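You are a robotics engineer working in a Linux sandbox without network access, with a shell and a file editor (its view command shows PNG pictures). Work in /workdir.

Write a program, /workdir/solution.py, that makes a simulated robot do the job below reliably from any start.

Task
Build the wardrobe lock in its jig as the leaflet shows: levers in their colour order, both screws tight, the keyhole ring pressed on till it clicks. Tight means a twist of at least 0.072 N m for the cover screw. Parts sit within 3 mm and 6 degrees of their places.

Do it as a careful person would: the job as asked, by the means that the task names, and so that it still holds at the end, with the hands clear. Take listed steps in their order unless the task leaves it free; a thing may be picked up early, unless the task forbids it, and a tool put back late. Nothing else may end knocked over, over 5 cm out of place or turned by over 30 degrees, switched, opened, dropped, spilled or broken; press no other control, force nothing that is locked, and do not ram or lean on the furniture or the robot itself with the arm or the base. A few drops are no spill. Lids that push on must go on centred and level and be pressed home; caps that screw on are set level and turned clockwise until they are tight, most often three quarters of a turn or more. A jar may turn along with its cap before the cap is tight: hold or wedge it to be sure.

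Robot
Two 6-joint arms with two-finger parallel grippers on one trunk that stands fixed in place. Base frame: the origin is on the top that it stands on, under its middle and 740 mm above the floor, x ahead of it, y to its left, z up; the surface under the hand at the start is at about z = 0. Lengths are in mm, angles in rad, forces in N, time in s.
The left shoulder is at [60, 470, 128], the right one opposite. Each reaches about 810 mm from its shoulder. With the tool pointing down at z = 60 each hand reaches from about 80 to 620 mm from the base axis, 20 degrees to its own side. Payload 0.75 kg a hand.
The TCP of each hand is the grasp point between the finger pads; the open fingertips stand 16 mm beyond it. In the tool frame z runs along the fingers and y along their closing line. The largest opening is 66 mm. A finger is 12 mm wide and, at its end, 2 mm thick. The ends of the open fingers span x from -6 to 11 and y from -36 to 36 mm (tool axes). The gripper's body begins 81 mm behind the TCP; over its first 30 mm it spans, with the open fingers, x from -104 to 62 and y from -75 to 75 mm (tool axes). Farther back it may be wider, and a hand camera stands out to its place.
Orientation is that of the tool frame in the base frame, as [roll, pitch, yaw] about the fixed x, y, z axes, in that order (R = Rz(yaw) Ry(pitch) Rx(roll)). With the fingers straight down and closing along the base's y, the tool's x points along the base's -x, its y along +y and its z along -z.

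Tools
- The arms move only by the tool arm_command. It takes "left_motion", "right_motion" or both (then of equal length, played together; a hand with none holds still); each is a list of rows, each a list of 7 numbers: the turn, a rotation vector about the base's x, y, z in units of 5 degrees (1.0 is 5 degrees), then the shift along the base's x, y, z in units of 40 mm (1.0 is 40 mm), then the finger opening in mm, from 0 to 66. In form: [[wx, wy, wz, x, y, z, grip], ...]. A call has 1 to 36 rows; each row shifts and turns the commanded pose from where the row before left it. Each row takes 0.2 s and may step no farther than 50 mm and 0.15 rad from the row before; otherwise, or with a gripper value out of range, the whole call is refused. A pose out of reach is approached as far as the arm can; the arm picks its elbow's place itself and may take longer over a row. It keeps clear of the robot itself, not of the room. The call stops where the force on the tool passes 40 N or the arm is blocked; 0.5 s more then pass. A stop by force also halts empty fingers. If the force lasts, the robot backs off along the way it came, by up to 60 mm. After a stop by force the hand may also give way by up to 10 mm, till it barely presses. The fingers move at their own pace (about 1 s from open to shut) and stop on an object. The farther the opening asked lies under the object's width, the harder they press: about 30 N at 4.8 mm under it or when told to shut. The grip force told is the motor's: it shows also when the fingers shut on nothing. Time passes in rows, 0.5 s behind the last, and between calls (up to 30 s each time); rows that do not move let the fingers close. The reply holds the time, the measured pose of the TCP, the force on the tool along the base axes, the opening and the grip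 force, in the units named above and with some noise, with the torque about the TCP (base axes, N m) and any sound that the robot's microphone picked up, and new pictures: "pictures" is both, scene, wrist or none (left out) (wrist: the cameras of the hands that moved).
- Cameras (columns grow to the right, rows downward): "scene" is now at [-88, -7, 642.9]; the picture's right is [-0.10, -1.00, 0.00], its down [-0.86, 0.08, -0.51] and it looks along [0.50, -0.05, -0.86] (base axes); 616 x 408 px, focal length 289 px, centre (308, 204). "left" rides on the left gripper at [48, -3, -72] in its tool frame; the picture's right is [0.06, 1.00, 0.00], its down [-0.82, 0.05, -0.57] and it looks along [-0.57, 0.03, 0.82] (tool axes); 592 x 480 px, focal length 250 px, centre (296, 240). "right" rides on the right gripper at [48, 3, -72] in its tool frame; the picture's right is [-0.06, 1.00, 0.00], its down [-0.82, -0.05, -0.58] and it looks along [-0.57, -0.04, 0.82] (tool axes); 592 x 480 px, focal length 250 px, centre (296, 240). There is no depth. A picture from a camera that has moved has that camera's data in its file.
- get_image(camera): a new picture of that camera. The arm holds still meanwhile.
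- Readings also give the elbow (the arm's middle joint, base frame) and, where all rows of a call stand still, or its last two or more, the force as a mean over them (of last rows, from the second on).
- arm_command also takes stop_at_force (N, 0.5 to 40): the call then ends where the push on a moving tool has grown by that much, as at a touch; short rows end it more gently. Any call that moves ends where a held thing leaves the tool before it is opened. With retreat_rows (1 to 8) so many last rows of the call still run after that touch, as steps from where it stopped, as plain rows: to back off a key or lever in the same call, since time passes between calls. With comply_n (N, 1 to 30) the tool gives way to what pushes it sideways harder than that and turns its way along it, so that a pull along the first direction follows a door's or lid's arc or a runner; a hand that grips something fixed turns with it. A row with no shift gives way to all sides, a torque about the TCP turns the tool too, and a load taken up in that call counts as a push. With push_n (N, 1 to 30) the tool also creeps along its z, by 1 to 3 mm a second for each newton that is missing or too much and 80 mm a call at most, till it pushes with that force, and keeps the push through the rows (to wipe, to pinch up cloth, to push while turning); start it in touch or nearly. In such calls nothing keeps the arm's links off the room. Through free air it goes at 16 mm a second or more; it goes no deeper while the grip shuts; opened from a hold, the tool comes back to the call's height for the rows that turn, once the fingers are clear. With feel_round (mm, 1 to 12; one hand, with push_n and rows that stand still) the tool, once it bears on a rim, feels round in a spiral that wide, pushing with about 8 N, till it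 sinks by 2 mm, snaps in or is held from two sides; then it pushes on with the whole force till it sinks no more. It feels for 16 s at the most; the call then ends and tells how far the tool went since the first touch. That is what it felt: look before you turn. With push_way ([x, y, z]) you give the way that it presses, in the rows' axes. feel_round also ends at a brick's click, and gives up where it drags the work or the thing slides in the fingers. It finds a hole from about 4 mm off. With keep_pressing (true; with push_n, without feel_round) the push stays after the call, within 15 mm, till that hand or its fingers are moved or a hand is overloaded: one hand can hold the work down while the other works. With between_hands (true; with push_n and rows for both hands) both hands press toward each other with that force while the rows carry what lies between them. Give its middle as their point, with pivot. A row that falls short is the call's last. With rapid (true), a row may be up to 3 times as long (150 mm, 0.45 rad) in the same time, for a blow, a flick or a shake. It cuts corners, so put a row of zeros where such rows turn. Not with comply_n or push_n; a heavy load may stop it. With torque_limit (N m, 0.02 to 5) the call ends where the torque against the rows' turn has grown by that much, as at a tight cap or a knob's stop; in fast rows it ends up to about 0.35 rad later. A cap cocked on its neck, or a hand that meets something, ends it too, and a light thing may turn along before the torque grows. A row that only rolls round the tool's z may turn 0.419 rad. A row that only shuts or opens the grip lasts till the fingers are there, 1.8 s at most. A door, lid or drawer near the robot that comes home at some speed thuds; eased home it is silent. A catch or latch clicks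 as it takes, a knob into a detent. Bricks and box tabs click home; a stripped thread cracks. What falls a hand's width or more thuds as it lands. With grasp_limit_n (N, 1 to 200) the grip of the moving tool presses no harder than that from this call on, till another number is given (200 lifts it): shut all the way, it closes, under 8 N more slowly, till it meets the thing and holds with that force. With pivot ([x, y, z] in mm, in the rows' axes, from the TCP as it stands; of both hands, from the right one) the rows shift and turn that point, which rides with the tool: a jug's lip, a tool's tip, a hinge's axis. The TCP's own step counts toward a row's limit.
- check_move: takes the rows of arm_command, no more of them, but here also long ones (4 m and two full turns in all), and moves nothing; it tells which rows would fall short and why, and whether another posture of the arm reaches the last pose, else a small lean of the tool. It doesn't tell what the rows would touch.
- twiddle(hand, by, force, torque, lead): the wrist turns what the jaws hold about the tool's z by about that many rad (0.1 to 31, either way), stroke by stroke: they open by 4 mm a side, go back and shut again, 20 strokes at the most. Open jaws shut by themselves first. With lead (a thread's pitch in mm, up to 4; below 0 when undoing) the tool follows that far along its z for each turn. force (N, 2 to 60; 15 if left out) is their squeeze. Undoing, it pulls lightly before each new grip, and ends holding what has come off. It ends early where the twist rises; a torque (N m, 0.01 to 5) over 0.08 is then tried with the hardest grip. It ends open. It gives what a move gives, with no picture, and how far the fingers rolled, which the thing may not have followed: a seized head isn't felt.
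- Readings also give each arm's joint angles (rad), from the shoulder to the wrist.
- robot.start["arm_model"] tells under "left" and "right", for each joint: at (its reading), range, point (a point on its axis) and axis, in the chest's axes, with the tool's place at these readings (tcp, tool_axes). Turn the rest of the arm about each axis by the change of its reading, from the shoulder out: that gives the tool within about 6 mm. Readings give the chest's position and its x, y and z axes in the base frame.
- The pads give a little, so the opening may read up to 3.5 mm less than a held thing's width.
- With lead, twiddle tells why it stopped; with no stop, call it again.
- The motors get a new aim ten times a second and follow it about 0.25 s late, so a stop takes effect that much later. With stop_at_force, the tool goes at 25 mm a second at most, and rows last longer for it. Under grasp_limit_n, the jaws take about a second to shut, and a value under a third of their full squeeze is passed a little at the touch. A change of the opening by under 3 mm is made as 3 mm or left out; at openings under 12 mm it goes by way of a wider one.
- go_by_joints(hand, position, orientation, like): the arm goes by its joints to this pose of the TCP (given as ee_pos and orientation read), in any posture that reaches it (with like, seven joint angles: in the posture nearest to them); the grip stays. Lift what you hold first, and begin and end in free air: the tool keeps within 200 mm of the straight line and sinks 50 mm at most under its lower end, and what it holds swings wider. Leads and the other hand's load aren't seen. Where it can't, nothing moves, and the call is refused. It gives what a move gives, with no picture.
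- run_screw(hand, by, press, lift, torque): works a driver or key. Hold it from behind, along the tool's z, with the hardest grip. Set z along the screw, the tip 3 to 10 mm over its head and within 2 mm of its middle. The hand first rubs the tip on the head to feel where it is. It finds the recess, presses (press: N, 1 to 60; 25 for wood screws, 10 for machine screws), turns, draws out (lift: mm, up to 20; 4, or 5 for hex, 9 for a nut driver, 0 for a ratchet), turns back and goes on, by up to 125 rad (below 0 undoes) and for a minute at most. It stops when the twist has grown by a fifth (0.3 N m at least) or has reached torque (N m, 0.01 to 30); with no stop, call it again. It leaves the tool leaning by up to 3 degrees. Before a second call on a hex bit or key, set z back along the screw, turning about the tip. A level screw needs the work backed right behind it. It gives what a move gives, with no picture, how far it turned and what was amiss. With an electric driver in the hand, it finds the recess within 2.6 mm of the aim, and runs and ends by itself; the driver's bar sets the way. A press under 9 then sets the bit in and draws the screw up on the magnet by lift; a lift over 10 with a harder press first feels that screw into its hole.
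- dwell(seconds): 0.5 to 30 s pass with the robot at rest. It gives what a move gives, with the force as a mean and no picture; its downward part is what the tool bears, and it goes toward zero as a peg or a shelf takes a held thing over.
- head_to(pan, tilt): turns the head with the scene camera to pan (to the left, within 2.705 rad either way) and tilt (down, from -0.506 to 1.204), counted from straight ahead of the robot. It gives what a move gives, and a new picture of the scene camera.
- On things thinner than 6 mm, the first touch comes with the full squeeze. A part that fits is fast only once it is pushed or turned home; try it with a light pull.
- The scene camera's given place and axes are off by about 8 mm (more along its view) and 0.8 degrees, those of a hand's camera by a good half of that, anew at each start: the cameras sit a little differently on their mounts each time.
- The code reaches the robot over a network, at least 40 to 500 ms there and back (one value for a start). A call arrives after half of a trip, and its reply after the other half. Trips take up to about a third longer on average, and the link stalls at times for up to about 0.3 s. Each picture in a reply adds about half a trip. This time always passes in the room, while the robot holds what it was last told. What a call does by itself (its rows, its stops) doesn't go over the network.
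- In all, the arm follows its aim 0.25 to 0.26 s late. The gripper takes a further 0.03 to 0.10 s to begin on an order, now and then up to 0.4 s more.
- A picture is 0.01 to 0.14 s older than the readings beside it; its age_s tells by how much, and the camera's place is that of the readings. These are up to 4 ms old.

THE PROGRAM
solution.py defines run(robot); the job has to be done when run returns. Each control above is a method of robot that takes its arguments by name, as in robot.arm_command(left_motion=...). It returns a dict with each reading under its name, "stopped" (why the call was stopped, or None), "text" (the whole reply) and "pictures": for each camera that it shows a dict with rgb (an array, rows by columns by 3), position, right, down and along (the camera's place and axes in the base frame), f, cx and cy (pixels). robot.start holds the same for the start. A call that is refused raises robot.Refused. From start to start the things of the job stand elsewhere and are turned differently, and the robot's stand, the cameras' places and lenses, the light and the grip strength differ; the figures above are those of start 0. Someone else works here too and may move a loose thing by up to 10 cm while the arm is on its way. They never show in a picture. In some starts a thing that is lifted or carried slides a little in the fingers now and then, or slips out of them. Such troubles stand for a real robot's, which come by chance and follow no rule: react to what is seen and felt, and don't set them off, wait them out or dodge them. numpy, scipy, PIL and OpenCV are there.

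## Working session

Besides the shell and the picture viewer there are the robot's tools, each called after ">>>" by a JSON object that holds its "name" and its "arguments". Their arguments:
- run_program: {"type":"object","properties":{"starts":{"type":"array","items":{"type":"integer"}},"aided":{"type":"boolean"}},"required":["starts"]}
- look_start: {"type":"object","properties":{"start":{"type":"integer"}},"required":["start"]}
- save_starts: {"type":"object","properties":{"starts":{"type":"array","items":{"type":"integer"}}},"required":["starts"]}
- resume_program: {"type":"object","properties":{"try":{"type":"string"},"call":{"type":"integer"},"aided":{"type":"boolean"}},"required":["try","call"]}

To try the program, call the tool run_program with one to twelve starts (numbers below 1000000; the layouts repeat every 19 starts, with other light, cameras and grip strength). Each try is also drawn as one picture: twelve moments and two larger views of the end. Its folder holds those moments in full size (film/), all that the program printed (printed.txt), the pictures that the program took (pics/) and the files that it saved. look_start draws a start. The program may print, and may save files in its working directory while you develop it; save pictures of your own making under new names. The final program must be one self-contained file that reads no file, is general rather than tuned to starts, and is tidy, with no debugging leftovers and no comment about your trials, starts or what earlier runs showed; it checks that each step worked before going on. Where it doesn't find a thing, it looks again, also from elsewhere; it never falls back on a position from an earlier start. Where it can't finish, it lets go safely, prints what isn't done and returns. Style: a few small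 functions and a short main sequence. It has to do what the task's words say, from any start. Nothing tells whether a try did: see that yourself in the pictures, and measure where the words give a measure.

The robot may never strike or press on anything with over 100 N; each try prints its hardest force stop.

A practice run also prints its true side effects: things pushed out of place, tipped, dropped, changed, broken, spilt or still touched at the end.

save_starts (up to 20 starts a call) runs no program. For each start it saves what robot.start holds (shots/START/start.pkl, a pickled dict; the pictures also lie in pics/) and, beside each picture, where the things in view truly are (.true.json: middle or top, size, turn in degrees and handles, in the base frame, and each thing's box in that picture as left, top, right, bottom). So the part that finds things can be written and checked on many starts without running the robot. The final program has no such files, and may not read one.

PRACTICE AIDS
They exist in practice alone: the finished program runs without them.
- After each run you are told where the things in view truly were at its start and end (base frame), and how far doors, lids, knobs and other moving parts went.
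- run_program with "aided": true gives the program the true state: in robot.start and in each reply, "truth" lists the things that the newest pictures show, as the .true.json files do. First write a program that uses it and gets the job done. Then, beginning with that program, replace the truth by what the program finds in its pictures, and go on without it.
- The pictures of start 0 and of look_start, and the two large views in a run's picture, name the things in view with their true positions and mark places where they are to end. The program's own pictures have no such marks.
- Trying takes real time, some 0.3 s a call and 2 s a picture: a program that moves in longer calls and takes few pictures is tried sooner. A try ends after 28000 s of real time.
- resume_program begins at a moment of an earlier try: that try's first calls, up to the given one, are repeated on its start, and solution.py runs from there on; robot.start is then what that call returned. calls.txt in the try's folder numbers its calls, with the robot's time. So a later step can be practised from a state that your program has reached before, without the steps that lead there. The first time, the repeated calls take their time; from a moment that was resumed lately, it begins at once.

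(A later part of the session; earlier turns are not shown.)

View /workdir/v/a.png

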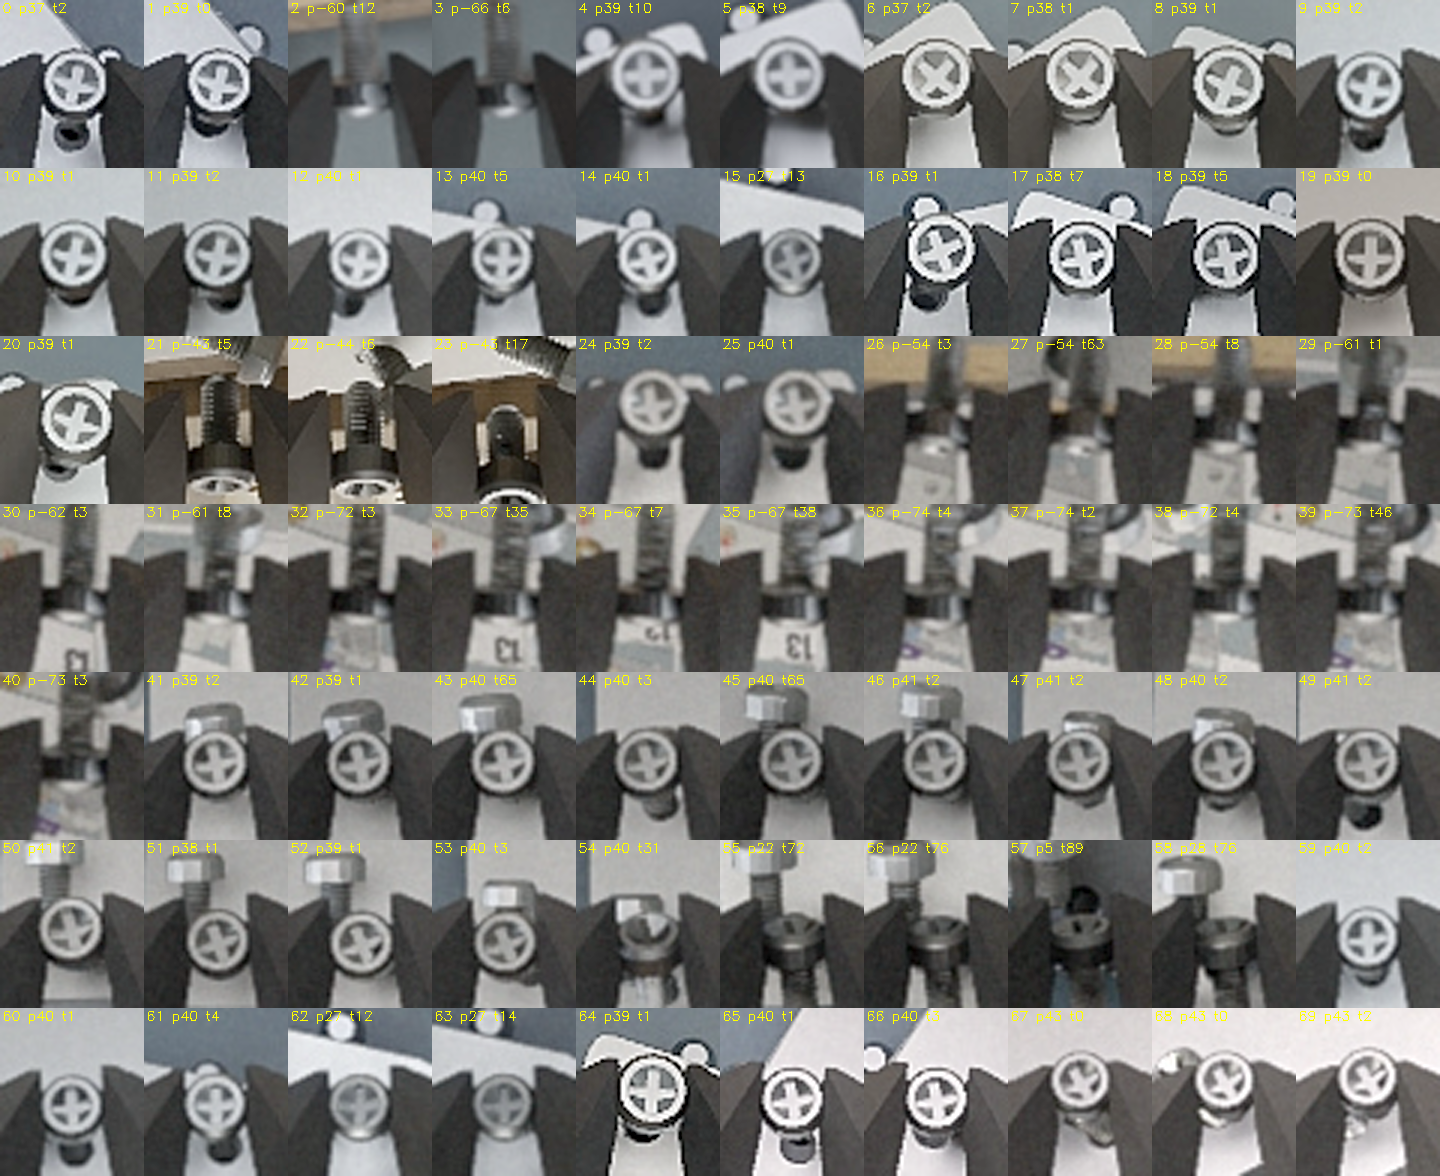

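```bash
cd /workdir && ls && wc -l src/* && cat src/00_head.py src/10_geometry.py src/20_shape.py src/22_loft.py src/25_parts.py src/27_catalog.py
```

```text
arm0.py
arm1.py
base0.py
build.sh
dev.py
ds.py
dump.py
exp.py
exp0.py
exp_reduced.py
fit_bolt.py
fit_case.py
fit_driver.py
fit_finger.py
fit_lever.py
fit_screw.py
gt.pkl
gt.py
hooks.py
kin0.py
last.sh
mont.py
n.sh
pics
runs
shots
solution.py
src
src_ctx5
src_ctx6
start0
sub.py
t.py
t2.py
tdriver.py
tints.pkl
tplan.py
tscrew.py
tscrew2.py
up.py
v
   20 src/00_head.py
   47 src/10_geometry.py
  111 src/20_shape.py
   30 src/22_loft.py
   68 src/25_parts.py
   68 src/27_catalog.py
  165 src/30_view.py
   43 src/32_search.py
   56 src/35_fingers.py
   59 src/40_kin.py
  151 src/45_arm.py
  102 src/50_bench.py
  113 src/55_calibrate.py
  121 src/60_find.py
   71 src/65_plan.py
  206 src/70_handle.py
   52 src/80_driver.py
  109 src/85_fasten.py
 1592 total
"""Builds the six-lever wardrobe lock in its jig.

Every part is found by fitting its edges to the hand cameras' pictures. The jig is the
world's reference: seeing it calibrates each arm, and every part is steered onto its
seat by measuring the held part and the jig in the same picture.
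Lengths are in mm. Poses are 4x4 matrices.
"""
from dataclasses import dataclass, replace
from functools import cached_property
from types import SimpleNamespace

import cv2
import numpy as np
from scipy.interpolate import PchipInterpolator
from scipy.optimize import least_squares
from scipy.spatial.transform import Rotation

inv = np.linalg.inv
norm = np.linalg.norm
rad = np.radians


# ---------------------------------------------------------------- poses

def pose(p=(0, 0, 0), R=np.eye(3)):
    T = np.eye(4)
    T[:3, :3], T[:3, 3] = R, p
    return T


def shift(x=0.0, y=0.0, z=0.0):
    return pose((x, y, z))


def turn(axis, degrees):
    """Turn about 'x', 'y', 'z' or a unit vector."""
    axis = np.eye(3)["xyz".index(axis)] if isinstance(axis, str) else np.asarray(axis)
    return pose(R=cv2.Rodrigues(axis * rad(degrees))[0])


def from_twist(x):
    return pose(x[:3], cv2.Rodrigues(np.array(x[3:], float))[0])


def to_twist(T):
    return np.r_[T[:3, 3], Rotation.from_matrix(T[:3, :3]).as_rotvec()]


def apply(T, points):
    return np.asarray(points, float) @ T[:3, :3].T + T[:3, 3]


def unit(v):
    return v / np.maximum(norm(v, axis=-1, keepdims=True), 1e-9)


def yaw_of(T):
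    return np.degrees(np.arctan2(T[1, 0], T[0, 0]))


def tilt_of(T):
    return np.degrees(np.arccos(np.clip(T[2, 2], -1, 1)))


def spread(xy, z, tilt, yaw):
    """Standard deviations of a pose, from mm and degrees."""
    return np.array([xy, xy, z, rad(tilt), rad(tilt), rad(yaw)])


# ---------------------------------------------------------------- shapes

def arc(x, y, r, a0=0, a1=360):
    a = rad(np.linspace(a0, a1, int(abs(a1 - a0) / 22.5) + 1))
    return [(x + r * c, y + r * s) for c, s in zip(np.cos(a), np.sin(a))]


def box(x0, x1, y0, y1, r=0):
    if not r:
        return [(x0, y0), (x1, y0), (x1, y1), (x0, y1)]
    return (arc(x1 - r, y0 + r, r, -90, 0) + arc(x1 - r, y1 - r, r, 0, 90)
            + arc(x0 + r, y1 - r, r, 90, 180) + arc(x0 + r, y0 + r, r, 180, 270))


def loop(outline, z):
    return [(x, y, z) for x, y in list(outline) + [outline[0]]]


def sample_line(line, step):
    """Points along a polyline, with their tangents."""
    line = np.array(line, float)
    legs = np.diff(line, axis=0)
    ends = np.cumsum(norm(legs, axis=1))
    count = max(1, int(ends[-1] / step + 0.37))
    at = (np.arange(count) + 0.47) * ends[-1] / count
    leg = np.searchsorted(ends, at)
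    along = unit(legs)[leg]
    return line[leg + 1] - along * (ends[leg] - at)[:, None], along


class Shape:
    """A rigid thing's edges, and its solid as a height field to tell what it hides.

    slabs: (z0, z1, outline, *holes). lathes: (x, y, bore, [(radius, z), ...]) from the foot
    up. lines: further edges as polylines. Foot edges are left out unless feet is set.
    """

    def __init__(self, slabs=(), lathes=(), lines=(), step=1.5, feet=True, cell=0.25):
        self.slabs, self.lathes, self.step, self.cell = slabs, lathes, step, cell
        lines = list(lines)
        for z0, z1, *outlines in slabs:
            lines += [loop(o, z) for o in outlines for z in ((z0, z1) if feet else (z1,))]
        samples = [sample_line(line, step) for line in lines]
        for x, y, bore, profile in lathes:
            for r, z in [profile[0], profile[-1]] + [(bore, profile[-1][1])] * bool(bore):
                a = np.linspace(0, 2 * np.pi, int(r * 3.1) + 6, endpoint=False)
                c, s, o = np.cos(a), np.sin(a), np.zeros_like(a)
                samples.append((np.c_[x + r * c, y + r * s, z + o], np.c_[-s, c, o]))
        self.points, self.tangents = (np.vstack(part) for part in zip(*samples))

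    def edges(self, eye):
        """Edge points and tangents seen from eye, with the outlines of the round parts."""
        samples = [(self.points, self.tangents)]
        for x, y, _, profile in self.lathes:
            to_eye = eye[:2] - (x, y)
            for (r0, z0), (r1, z1) in zip(profile, profile[1:]):
                if z1 - z0 < 1.4:
                    continue
                cosine = (r0 + (r1 - r0) * (eye[2] - z0) / (z1 - z0)) / max(norm(to_eye), 1e-6)
                for side in (-1, 1) if abs(cosine) < 0.9 else ():
                    a = np.arctan2(to_eye[1], to_eye[0]) + side * np.arccos(cosine)
                    ends = [(x + r * np.cos(a), y + r * np.sin(a), z) for r, z in ((r0, z0), (r1, z1))]
                    samples.append(sample_line(ends, min(self.step, 1.5)))
        return (np.vstack(part) for part in zip(*samples))

    @cached_property
    def solid(self):
        corners = [self.points] + [[(x + k * r, y + k * r, z) for r, z in profile for k in (-1, 1)]
                                   for x, y, _, profile in self.lathes]
        low, high = np.vstack(corners).min(0) - 1, np.vstack(corners).max(0) + 1
        size = ((high - low)[1::-1] / self.cell).astype(int) + 2
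        top, bottom = np.full(size, -1e3, "f4"), np.full(size, 1e3, "f4")
        slabs = list(self.slabs)
        for x, y, bore, profile in self.lathes:
            for (r0, z0), (r1, z1) in zip(profile, profile[1:]):
                slabs.append((z0, z1, arc(x, y, min(r0, r1)), *[arc(x, y, bore)] * bool(bore)))
        for z0, z1, *outlines in slabs:
            mask = np.zeros(size, "u1")
            cv2.fillPoly(mask, [np.int32(np.round((np.array(o) - low[:2]) / self.cell)) for o in outlines], 1)
            mask = (cv2.erode(mask, np.ones((3, 3))) > 0) & (z1 > z0)
            top[mask], bottom[mask] = np.maximum(top[mask], z1), np.minimum(bottom[mask], z0)
        return low, high, top, bottom

    @cached_property
    def roof(self):
        return cv2.dilate(self.solid[2], cv2.getStructuringElement(cv2.MORPH_ELLIPSE, (9, 9)))

    def depth(self, points):
        """How far the deepest of the points (in this shape's frame) lies under the solid's top."""
        cell = ((points[:, :2] - self.solid[0][:2]) / self.cell + 0.5).astype(int)
        inside = ((cell >= 0) & (cell < self.roof.shape[::-1])).all(1)
        return np.max(self.roof[cell[inside, 1], cell[inside, 0]] - points[inside, 2], initial=-1e3)

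    def hides(self, points, eye):
        """Which of the points (in this shape's frame) the solid hides from eye."""
        low, high, top, bottom = self.solid
        ray = eye - points
        ray[np.abs(ray) < 1e-9] = 1e-9
        a, b = (low - points) / ray, (high - points) / ray
        near = np.minimum(a, b).max(1).clip(0, 1)
        far = np.maximum(a, b).min(1).clip(0, 1)
        hidden = np.zeros(len(points), bool)
        crossing = far > near
        t = near[crossing, None] + (far - near)[crossing, None] * np.linspace(0.02, 1, 40) ** 1.5
        p = points[crossing, None] + ray[crossing, None] * t[..., None]
        cell = ((p[..., :2] - low[:2]) / self.cell + 0.5).astype(int)
        i, j = cell[..., 1], cell[..., 0]
        hidden[crossing] = ((p[..., 2] < top[i, j] - 0.1) & (p[..., 2] > bottom[i, j] + 0.1)).any(1)
        return hidden


class Loft(Shape):
    """A smooth body along z. Each section is z, radius and how far its flanks and corners bulge.

    Its edges are its outline and the sections listed in seams.
    """

    def __init__(self, sections, seams):
        a = np.linspace(0, 2 * np.pi, 49)
        knots = np.r_[0, np.cumsum(norm(np.diff(sections, axis=0), axis=1))]

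        def rings(at):
            z, r, bulge = PchipInterpolator(knots, sections)(at).T[..., None]
            r = r * (1 + bulge * (np.sin(2 * a) ** 2 + np.sin(a) ** 2))
            return np.dstack([r * np.cos(a), r * np.sin(a), z + 0 * a])
        super().__init__(lathes=[(0, 0, 0, [(r, z) for z, r, _ in sections])])
        self.skin = rings(np.linspace(0, knots[-1], int(knots[-1] / 2)))
        self.normals = unit(np.cross(*np.gradient(self.skin, axis=(1, 0))))
        self.seams = [sample_line(ring, self.step) for ring in rings(knots[seams])]

    def edges(self, eye):
        facing = (self.normals * (eye - self.skin)).sum(2)
        samples, skin = list(self.seams), np.dstack([self.skin, self.normals, facing])
        for a, b in ((skin[:, :-1], skin[:, 1:]), (skin[:-1], skin[1:])):
            crossing = a[..., 6] * b[..., 6] < 0
            a, b = a[crossing], b[crossing]
            outline = a + (b - a) * a[:, 6:] / (a - b)[:, 6:]
            samples.append((outline[:, :3], unit(np.cross(outline[:, 3:6], eye - outline[:, :3]))))
        return (np.vstack(part) for part in zip(*samples))


# ---------------------------------------------------------------- the parts
# The lock's frame has its origin under the middle of the case and x toward the levers' pivot.

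PIVOT, KEY, GUIDE, BOSSES = (32, 10), (0, -16.5), (-31, -6.3), [(-41, -18), (41, -18)]
FLOOR, RIM, LEAF = 3.0, 21.0, 2.4


def pin(x, y, r, tip, z0, z1, taper=3.0):
    return x, y, 0, [(r, z0), (r, z1 - taper), (tip, z1)]


def uprights(outline, z0, z1):
    return [[(x, y, z0), (x, y, z1)] for x, y in outline]


def jig_shape():
    pins = [(36, 33.3), (-36, 33.3), (36, -33.3), (-36, -33.3), (-56.4, -13.95), (56.4, -12.1)]
    mark = [(-88.9, 9.95), (-67.7, 0.45), (-67.7, 19.45)]
    return Shape([(-10.5, -0.8, box(-89.8, 89.8, -51.3, 51.3))], [pin(x, y, 3.8, 2.15, 0, 9.7, 8.3) for x, y in pins],
                 [loop(mark, 0.25), loop(arc(-78, -40, 7.7), 0.9), loop(arc(78, 40, 7.7), 0.9)], 2.5, False)


def case_shape():
    inner = [(-49, 26), (49, 26), (49, -26), (-49, -26), (-49, -0.3)]
    wall = ([(-52, -0.3)] + arc(-48.7, -25.7, 3.3, 180, 270) + arc(48.7, -25.7, 3.3, -90, 0)
            + arc(48.7, 25.7, 3.3, 0, 90) + arc(-48.7, 25.7, 3.3, 90, 180)
            + [(-52, 20.6), (-49, 20.6)] + inner)
    posts = [pin(*PIVOT, 2.9, 2.1, FLOOR, 29), pin(*KEY, 2.9, 2.1, FLOOR, 17.5), pin(*GUIDE, 2.4, 1.5, FLOOR, 17.5)]
    bosses = [(x, y, 2.1, [(5.1, FLOOR), (5.1, RIM)]) for x, y in BOSSES]
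    lines = [loop(box(-52, 52, -29, 29, 3.3), 0.6), [(x, y, FLOOR) for x, y in inner]]
    return Shape([(0, RIM, wall)], posts + bosses, lines, 2, False)


def bolt_shape():
    plate = [(-26.8, -10), (6.5, -10), (6.5, -5), (15.8, -5), (15.8, -10), (55, -10), (55, 10), (-26.8, 10)]
    head, stump = box(-55, -26.8, -9.8, 9.8), box(-0.4, 2.7, -0.5, 2.5)
    return Shape([(0, 2, plate, box(38, 47.7, -3.15, 3.15)), (0, 15.7, head), (2, 17, stump)],
                 lines=uprights(head, 0, 15.7) + uprights(stump, 2, 17))


def lever_shape(belly):
    """A lever with its origin in the pivot hole. Its belly and its gate go with its colour."""
    gate = belly - 15.6
    outline = (arc(0, 0, 9, -85, 85) + [(-21.6, 11)] + arc(-52, 8, 3, 90, 180) + arc(-52, -8, 3, 180, 270)
               + [(-45, -11), (-37, -belly), (-27, -belly), (-17.5, -10.2)])
    window = [(-46.7, -3.75), (-36.8, -3.75), (-36.8, gate - 1), (-32.8, gate - 1), (-32.8, -5), (-25.9, -5),
              (-25.9, 6.3), (-32.8, 6.3), (-32.8, gate + 1), (-36.8, gate + 1), (-36.8, 4.65), (-46.7, 4.65)]
    return Shape([(0, LEAF, outline, window, arc(0, 0, 3.3))], (), [[(-20.9, -10, LEAF), (-20.9, 10, LEAF)]], 1.2, False)


def cover_shape():
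    holes = [arc(*PIVOT, 3.3), arc(*KEY, 6.25)] + [arc(x, y, 2.5) for x, y in BOSSES]
    return Shape([(0, 2, box(-52, 52, -29, 29, 3.4), *holes)], feet=False)


JIG, CASE, BOLT, COVER = jig_shape(), case_shape(), bolt_shape(), cover_shape()
TRAYS = Shape([(-12, 0, box(-345, -135, -55, 136)), (-12, -2, box(-114, 114, 100, 150)), (-12, 0, box(135, 286, -60, 175))], cell=0.5)
BARREL = Shape(lathes=[(0, 0, 3.05, [(5.9, 0), (5.9, 26.7), (5.1, 28)])], lines=[loop(arc(0, 0, 5.9), 26.7)])
SLEEVE = Shape(lathes=[(0, 0, 2.6, [(5.35, 0), (5.35, 17)])])
RING = Shape(lathes=[(0, 0, 6.1, [(10.9, 0), (10.9, 6.8), (9.9, 8)])], lines=[loop(arc(0, 0, 10.9), 6.8), loop(arc(0, 0, 6.1), 0)])
SCREW = Shape(lathes=[(0, 0, 0, [(1.4, 0), (2.05, 0.6), (2.05, 9.6), (4.15, 9.6), (4.15, 12.8), (3.1, 14)])],
              lines=[loop(arc(0, 0, 4.15), z) for z in (9.6, 12.8)], step=1)
SCREWDRIVER = Loft([(0, 0.7, 0), (5, 2.75, 0), (14, 2.75, 0), (99.9, 2.75, 0)]
                   + [(z, r, 0.08) for z, r in ((100.4, 7.4), (103.4, 11.55), (108.4, 12.4), (115, 11.6), (124.7, 11.75),
                                                (142, 14.3), (165, 15.1), (186.5, 15.3), (196, 14), (201.5, 9.1), (204, 1))],
                   seams=[2, 8, 11])


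@dataclass(eq=False)
class Part:
    """What the program knows of a part. Points are in the part's own frame."""
    name: str
    shape: Shape
    seat: np.ndarray  # its pose in the lock
    entry: float  # how far above its seat it first meets the lock
    keys: list  # the points that have to be lined up
    grip: tuple  # the point between the pads
    depth: float  # how far the fingertips reach past that point
    width: float
    paint: tuple  # its tint against that of wood
    patch: list  # points that show the paint
    size: tuple  # the length and breadth of the painted patch
    levels: tuple  # heights at which it may rest
    rests: tuple = (np.eye(4),)  # the ways it may lie
    leans: tuple = ()  # further tilts that it may have
    round: bool = False
    play: float = 0.4  # how well it has to be lined up
    plain: float = 0.58  # the least belief in a fit that shows the part plainly

    @property
    def middle(self):
        return np.mean(self.patch, 0)


STEEL, BRASS = (-0.35, -0.07, 0.25), (0.33, 0.35, 0.3)
LEVERS = [("red", 16, (0.35, -0.75, -0.17)), ("white", 13, (-0.34, -0.08, 0.55)), ("blue", 18, (-0.91, -0.19, -0.1)),
          ("purple", 14, (-0.54, -0.76, -0.05)), ("green", 17, (-0.39, 0.58, -0.15)), ("black", 15, (-0.34, -0.13, -0.4))]


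def dots(xs, ys, z):
    return [(x, y, z) for x in xs for y in ys]


def list_parts():
    """The parts in the leaflet's order."""
    propped = [turn("x", a) @ turn("y", b) for a in (-7, 0, 7) for b in (-7, 0, 7)]
    rolled = [turn("x", a) for a in (-45, -33, -20, 0, 20, 33, 45)]
    parts = [
        Part("case", CASE, np.eye(4), 9.7, dots((-25, 25), [0], 0), (0, 0, 15), 6, 58,
             STEEL, dots(range(-30, 31, 15), (-9, 0, 14), FLOOR), (104, 58), (0, 10), leans=propped, play=0.8),
        Part("bolt", BOLT, shift(-11, 10, FLOOR), 26, [(-41, 0, 0), (15, 0, 0)], (-50, 0, 10), 4, 19.6,
             STEEL, dots((-15, 10, 22, 32), (-2, 6), 2) + dots((-48, -36), (-5, 5), 15.7), (110, 20), (0, 12, 22), leans=propped),
        Part("key barrel", BARREL, shift(*KEY, FLOOR), 14.5, [(0, 0, 0)], (0, 0, 22), 4.5, 12,
             BRASS, loop(arc(0, 0, 4.2), 28), (12, 12), (0, 10), round=True, plain=0.48),
        Part("guide sleeve", SLEEVE, shift(*GUIDE, FLOOR), 14.5, [(0, 0, 0)], (0, 0, 13.5), 3.5, 10.7,
             (-0.26, -0.07, -0.5), loop(arc(0, 0, 4), 17), (11, 11), (0, 10), round=True)]
    for i, (colour, belly, paint) in enumerate(LEVERS):
        z = FLOOR + LEAF * (i + 1)
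        parts.append(Part(colour + " lever", lever_shape(belly), shift(*PIVOT, z), 29 - z, [(0, 0, 0)], (-5, 0, 1.2), 3, 19,
                          paint, dots([-51], (-6, 0, 6), 2) + dots((-44, -36, -28), (-8, 8.3), 2), (34, 24), (0, 12, 22), leans=rolled))
    parts.append(Part("cover", COVER, shift(z=RIM), 10, [(*KEY, 0), (*PIVOT, 0)], (0, 0, 1), 2.5, 58,
                      STEEL, dots((-40, -20, 0, 20, 42), (-5, 3, 20), 2), (104, 58), (0, 12, 22), leans=propped))
    for side, boss in zip(("first", "second"), BOSSES):
        parts.append(Part(side + " screw", SCREW, shift(*boss, RIM - 2), 4, [(0, 0, 0)], (0, 0, 11.5), 2.5, 8.6,
                          (-0.27, -0.03, 0.1), [(0, 0, z) for z in (3, 5, 7, 10, 11, 12)], (14, 7), (0, 10),
                          rests=[shift(z=1.9) @ turn("y", 75)], round=True, plain=0.45))
    parts.append(Part("keyhole ring", RING, shift(*KEY, RIM + 2), 8, [(0, 0, 0)], (0, 0, 4.5), 3, 22,
                      BRASS, loop(arc(0, 0, 8), 8), (22, 22), (0, 10), round=True, plain=0.52))
    return parts


DRIVER = Part("screwdriver", SCREWDRIVER, shift(53, 12, 13) @ turn("z", 180), 0, [(0, 0, 0)], (0, 0, 165), 8, 31.3,
              (-0.39, -0.04, -0.2), dots([13], (-6, 0, 6), 135) + dots([14], (-6, 0, 6), 176), (62, 32), (0,),
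              rests=[shift(z=6) @ turn("y", -87)], plain=0.5)
```

```bash
cd /workdir && cat src/30_view.py src/32_search.py src/35_fingers.py
```

```text
# ---------------------------------------------------------------- pictures and edge fits

class View:
    """A picture with the pose of its camera and a mask of the pixels that the fingers leave free."""

    def __init__(self, picture, camera=None):
        self.rgb, self.f = picture["rgb"], picture["f"]
        self.centre = np.array([picture["cx"], picture["cy"]]) - 0.5
        axes = np.array([picture["right"], picture["down"], picture["along"]]).T
        self.camera = pose(picture["position"], axes) if camera is None else camera
        self.free = np.ones(self.rgb.shape[:2], "u1")
        image = cv2.GaussianBlur(self.rgb.astype("f4"), (0, 0), 0.7)
        self.level = np.median(image[:200:3, ::3])
        self.log = np.log(image + 0.5 * self.level + 2)
        grain = norm(np.diff(self.log[:200:2], axis=1), axis=2)
        self.faint = max(0.03, 3.5 * np.median(grain))
        self.fields = {}

    @property
    def eye(self):
        return self.camera[:3, 3]

    @cached_property
    def tint(self):
        """Each pixel's warmth (red over blue), greenness and brightness, as logarithms."""
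        r, g, b = np.moveaxis(np.log(cv2.GaussianBlur(self.rgb.astype("f4"), (0, 0), 0.8) + 0.06 * self.level + 1), 2, 0)
        return np.dstack([r - b, 2 * g - r - b, (r + g + b) / 3]).astype("f4")

    @cached_property
    def contrast(self):
        """The tint less that of the bare wood nearby."""
        warmth, green, _ = np.moveaxis(self.tint, 2, 0)
        wood = ((warmth - 0.12) / 0.2).clip(0, 1) ** 2 * (np.abs(green - 0.08) < 0.11) * self.free
        sums = np.dstack([self.tint * wood[..., None], wood]).astype("f4")
        sums = cv2.blur(sums, (51, 51)) + 0.15 * sums.mean((0, 1)) + 1e-6
        return self.tint - sums[..., :3] / sums[..., 3:]

    @cached_property
    def specks(self):
        """How much each pixel looks like a small grey thing: colder than wood, with edges that run every way."""
        def blur(image, by):
            return cv2.GaussianBlur(image.astype("f4"), (0, 0), by)
        slope = np.dstack(np.gradient(self.tint[..., 2]))
        dx, dy = np.moveaxis(slope / (norm(slope, axis=2, keepdims=True) + 0.06), 2, 0)
        xx, yy, xy = blur(dx * dx, 3.5), blur(dy * dy, 3.5), blur(dx * dy, 3.5)
        grey = (blur(self.contrast[..., 0], 1.5) / -0.2).clip(0, 1)
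        return blur(grey, 2) * (xx + yy - np.hypot(xx - yy, 2 * xy)) * cv2.erode(self.free, np.ones((9, 9)))

    def likeness(self, paint, points):
        """How well the picture has the paint's contrast at the points, from 0 to 1."""
        pixels, hue = self.project(points), np.array(paint[:2])
        contrast = self.sample(self.contrast, pixels)
        if norm(hue) > 0.45:  # a strong colour may be stronger still
            contrast[..., :2] /= np.maximum(1, contrast[..., :2] @ hue / (hue @ hue))[..., None]
        off = (contrast - paint) / np.r_[0.06 + 0.33 * np.abs(hue), 0.38]
        return np.exp(-0.5 * (off ** 2).sum(-1)) * self.sample(self.free, pixels, cv2.INTER_NEAREST)

    def project(self, points):
        p = apply(inv(self.camera), points)
        return self.f * p[..., :2] / np.maximum(p[..., 2:], 1) + self.centre

    def on_plane(self, pixel, z):
        ray = self.camera[:3, :3] @ np.r_[(pixel - self.centre) / self.f, 1]
        return self.eye + ray * (z - self.eye[2]) / min(ray[2], -0.05)

    def sample(self, image, pixels, how=cv2.INTER_LINEAR):
        return cv2.remap(image, pixels.astype("f4"), None, how)

    def sees(self, points):
        pixels = self.project(points).reshape(1, -1, 2)
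        inside = ((pixels > 3) & (pixels < np.array(self.free.shape[::-1]) - 4)).all(2)
        return (inside & (self.sample(self.free, pixels, cv2.INTER_NEAREST) > 0))[0]

    def edge_field(self, slack):
        """For eight directions: how sure it is that such an edge passes near each pixel."""
        if slack not in self.fields:
            dx, dy = (cv2.Sobel(self.log, cv2.CV_32F, 1 - k, k) / 8 for k in (0, 1))
            xx, yy, xy = (dx * dx).sum(2), (dy * dy).sum(2), (dx * dy).sum(2)
            power, way = xx + yy, 0.5 * np.arctan2(2 * xy, xx - yy)
            ridge = power > 0.4 * cv2.dilate(power, np.ones((3, 3)))
            strength = ridge * power / (power + (1.5 * self.faint) ** 2)
            near = cv2.getStructuringElement(cv2.MORPH_ELLIPSE, (2 * int(slack) + 1,) * 2)
            layers = []
            for k in range(8):
                layer = cv2.dilate(strength * np.cos(way - k * np.pi / 8).astype("f4") ** 8, near)
                layer = cv2.GaussianBlur(layer, (0, 0), 0.5 * slack)
                layer -= 0.5 * cv2.blur(layer, (25, 25))
                layer[self.free == 0] = layer[:, [0, -1]] = layer[[0, -1]] = 0.2
                layers.append(layer)
            self.fields[slack] = np.array(layers)
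        return self.fields[slack]

    def find_edges(self, pixels, normals, reach):
        """Offset of the likeliest edge along each normal, and its strength from 0 to 1."""
        s = np.arange(-np.ceil(2 * reach) - 1, np.ceil(2 * reach) + 1.1, 0.5)
        line = pixels[:, None] + normals[:, None] * s[:, None]
        across = normals[:, None, ::-1] * (1, -1)
        profile = sum(self.sample(self.log, line + k * across) for k in (-1, 0, 1)) / 3
        slope = norm(profile[:, 2:] - profile[:, :-2], axis=2)
        before, here, after = slope[:, :-2], slope[:, 1:-1], slope[:, 2:]
        strength = (here >= before) * (here > after) * here ** 2 / (here ** 2 + self.faint ** 2)
        liking = strength * here ** 0.3 * np.exp(-0.5 * (s[2:-2] / reach) ** 2)
        best = np.arange(len(pixels)), liking.argmax(1)
        bend = np.minimum(before[best] + after[best] - 2 * here[best], -1e-6)
        offset = s[2:-2][best[1]] + np.clip(0.25 * (before[best] - after[best]) / bend, -0.3, 0.3)
        return offset, strength[best]


def visible_edges(view, shape, T, others=(), cropped=True):
    """The shape's edge points and tangents that the view shows, in the shape's frame."""
    eye = apply(inv(T), view.eye)
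    points, tangents = shape.edges(eye)
    keep = norm(np.cross(tangents, unit(points - eye)), axis=1) > 0.25
    if cropped:
        keep &= view.sees(apply(T, points))
    for other, place in [(shape, T), *others]:
        if keep.any():
            keep[keep] = ~other.hides(apply(inv(place) @ T, points[keep]), apply(inv(place), view.eye))
    return points[keep], tangents[keep]


def edge_terms(view, points, tangents, T, reach):
    """Pixel offsets to the edges found, their strengths, and their slopes to a twist of T."""
    seen = inv(view.camera) @ T
    p = apply(seen, points)
    pixels = view.f * p[:, :2] / p[:, 2:] + view.centre
    t = tangents @ seen[:3, :3].T
    normals = unit(t[:, :2] - p[:, :2] / p[:, 2:] * t[:, 2:])[:, ::-1] * (1, -1)
    offset, strength = view.find_edges(pixels, normals, reach)
    slope = np.c_[normals, -(normals * p[:, :2]).sum(1) / p[:, 2]] * view.f / p[:, 2:] @ seen[:3, :3]
    return offset, strength, np.c_[slope, np.cross(points, slope)]


class Fit:
    """A fitted pose T, with the share of its edges that were found (score), their number and
    the information matrix about a twist of T."""

    def __init__(self, T, score=0.0, count=0, information=np.zeros((6, 6))):
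        self.T, self.score, self.count, self.information = T, score, count, information
        self.merit = score * count / (count + 10)


def fit_edges(views, shape, T, sigma, others=(), reaches=(4, 3, 2, 1.5, 1, 1, 0.7, 0.7), about=None):
    """Fit the shape's pose from the guess T, which is good to sigma in the frame about."""
    frame = np.eye(4) if about is None else inv(T) @ about
    R, lever = frame[:3, :3], np.cross(np.eye(3), frame[:3, 3])
    to_frame = np.block([[R.T, -R.T @ lever], [np.zeros((3, 3)), R.T]]) / np.array(sigma)[:, None]
    prior, guess = to_frame.T @ to_frame, T
    for i, reach in enumerate(reaches):
        if i % 3 == 0:
            shown = [(view, *visible_edges(view, shape, T, others)) for view in views]
        terms = [edge_terms(*seen, T, reach) for seen in shown if len(seen[1])]
        if not terms:
            return Fit(guess)
        offset, strength, slope = (np.concatenate(part) for part in zip(*terms))
        step, away = np.zeros(6), to_twist(inv(guess) @ T)
        for _ in range(3):
            weight = strength / (1 + ((offset - slope @ step) / (0.6 * reach)) ** 2) ** 2 / max(1, reach) ** 2
            information = slope.T * weight @ slope
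            step = np.linalg.solve(information + prior, slope.T @ (weight * offset) - prior @ away)
        T = T @ from_twist(step)
    score = np.mean(strength * np.exp(-0.5 * ((offset - slope @ step) / 0.7) ** 2))
    return Fit(T, score, len(offset), information)


def search_edges(view, shape, guesses, offsets, others=(), slack=1.5, keep=3):
    """The poses, among the guesses shifted by the offsets, whose edges match the picture best."""
    field, found = view.edge_field(slack), []
    moves = offsets @ view.camera[:3, :3]
    for T in guesses:
        points, tangents = visible_edges(view, shape, T, others, cropped=False)
        thin = slice(None, None, len(points) // 120 + 1)
        seen = inv(view.camera) @ T
        p, t = apply(seen, points[thin]), tangents[thin] @ seen[:3, :3].T
        if len(p) < 6 or p[:, 2].min() < 20:
            continue
        way = t[:, :2] - p[:, :2] / p[:, 2:] * t[:, 2:]
        layer = np.round(np.arctan2(way[:, 0], -way[:, 1]) * 8 / np.pi).astype(int) % 8
        p = (p + moves[:, None]).astype("f4")
        pixels = (view.f * p[..., :2] / p[..., 2:] + view.centre + 0.5).astype(int)
        u, v = (pixels[..., k].clip(0, field.shape[2 - k] - 1) for k in (0, 1))
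        score = field[layer, v, u].mean(1)
        for _ in range(keep):
            best = score.argmax()
            found.append((score[best], pose(offsets[best]) @ T))
            score[norm(offsets - offsets[best], axis=1) < 2 * slack * p[0, 0, 2] / view.f + 1] = -1
    return [T for _, T in sorted(found, key=lambda hit: -hit[0])[:keep]]


def lattice(span, step, heights=(0,)):
    """Offsets within a level disc, at each of the heights."""
    line = np.arange(-(span // step), span // step + 0.5) * step
    grid = np.stack(np.meshgrid(line, line, heights), -1).reshape(-1, 3)
    return grid[norm(grid[:, :2], axis=1) <= span + step / 2]


def locate(views, shape, guesses, span, sigma, others=(), heights=(0,), keep=3):
    """Search round the guesses in the first view, then fit the best matches to all. Returns the best fit."""
    view = views[0]
    per_pixel = apply(inv(view.camera), guesses[0][:3, 3])[2] / view.f
    step = max(1.5 * per_pixel, span / 25)
    slack = min(4, max(1.5, round(step / max(per_pixel, 0.1))))
    matches = search_edges(view, shape, guesses, lattice(span, step, heights), others, slack, keep)
    reaches = (slack + len(views), slack + len(views) - 1, 2, 1.5, 1, 1, 0.7, 0.7)
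    fits = [fit_edges(views, shape, T, sigma, others, reaches, pose(apply(T, shape.points.mean(0)))) for T in matches]
    return max(fits, key=lambda fit: fit.merit, default=Fit(guesses[0]))


# ---------------------------------------------------------------- the fingers

# Sections through a finger in the tool's frame: z, x from, x to, y from, y to (y from its pad).
FINGER = np.array([(16, -1.6, 8.2, 0, 1.69), (-30, -18.65, 17.35, 4.77, 21.8),
                   (-46, -25.5, 27, 6.4, 25), (-60, -31.5, 23.5, 8, 24)])


def finger_corners(width):
    """Corners of the sections, by finger and section."""
    corners = np.array([[(x, y + width / 2, z) for x in (x0, x1) for y in (y0, y1)] for z, x0, x1, y0, y1 in FINGER])
    return np.array([corners, corners * (1, -1, 1)])


def finger_outline(width):
    """Points and tangents of the fingers' outline, as a shape gives them."""
    lines = []
    for tip, root in finger_corners(width)[:, :2]:
        lines += [[tip[0] + (tip[0] - root[0]) * k for k in (-0.04, -1.3)], [root[3], tip[3] + (root[3] - tip[3]) * 0.04]]
    ends = [sample_line(tip[[2, 0]] + (tip[[0, 2]] - tip[[2, 0]]) * 0.15, 0.9) for tip in finger_corners(width)[:, 0]]
    return (np.vstack(part) for part in zip(*[sample_line(line, 2) for line in lines], *ends))


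def find_mount(picture, mount, width):
    """Correct the camera's pose in the tool's frame by the fingers' outline in its picture."""
    view = View(picture, mount)
    points, tangents = finger_outline(width)
    grey = np.log(cv2.GaussianBlur(view.rgb.astype("f4").mean(2), (0, 0), 1.5) + 0.3 * view.level)
    dx, dy = cv2.Sobel(grey, cv2.CV_32F, 1, 0), cv2.Sobel(grey, cv2.CV_32F, 0, 1)
    pixels = view.project(points)
    normals = unit(view.project(points + tangents) - pixels)[:, ::-1] * (1, -1)
    middles = view.project(finger_corners(width)[:, :2].mean((1, 2)))[(points[:, 1] < 0).astype(int)]
    normals *= np.sign(((pixels - middles) * normals).sum(1))[:, None]
    moves = lattice(14, 1, np.arange(-14, 15))
    pixels = view.project(points[::2] + moves[:, None])
    brighter = view.sample(dx, pixels) * normals[::2, 0] + view.sample(dy, pixels) * normals[::2, 1]
    T = pose(moves[np.tanh(brighter).mean(1).argmax()])
    outline = SimpleNamespace(edges=lambda eye: (points, tangents), hides=lambda p, eye: np.zeros(len(p), bool))
    fit = fit_edges([view], outline, T, spread(4, 4, 0.4, 0.4), reaches=(4, 3, 2, 2, 1.5, 1, 1, 0.8, 0.8))
    return inv(fit.T) @ mount, fit.score


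def mask_fingers(view, tool, width):
    for finger in apply(tool, finger_corners(width)):
        for piece in zip(finger, finger[1:]):
            cv2.fillConvexPoly(view.free, cv2.convexHull(np.int32(view.project(np.vstack(piece)).round())), 0)
    view.free = cv2.erode(view.free, np.ones((7, 7)))


def finger_points(width):
    """Points all through the lowest 28 mm of both fingers."""
    z, a, b = (v.reshape(-1, 1) for v in np.meshgrid([0, 2, 4, 7, 10, 14, 20, 28], np.linspace(0, 1, 7), [0, 0.5, 1]))
    z, x0, x1, y0, y1 = (FINGER[0] + (FINGER[1] - FINGER[0]) * z / 46).T
    points = np.c_[x0 + (x1 - x0) * a[:, 0], width / 2 + y0 + (y1 - y0) * b[:, 0], z]
    return np.vstack([points, points * (1, -1, 1)])
```

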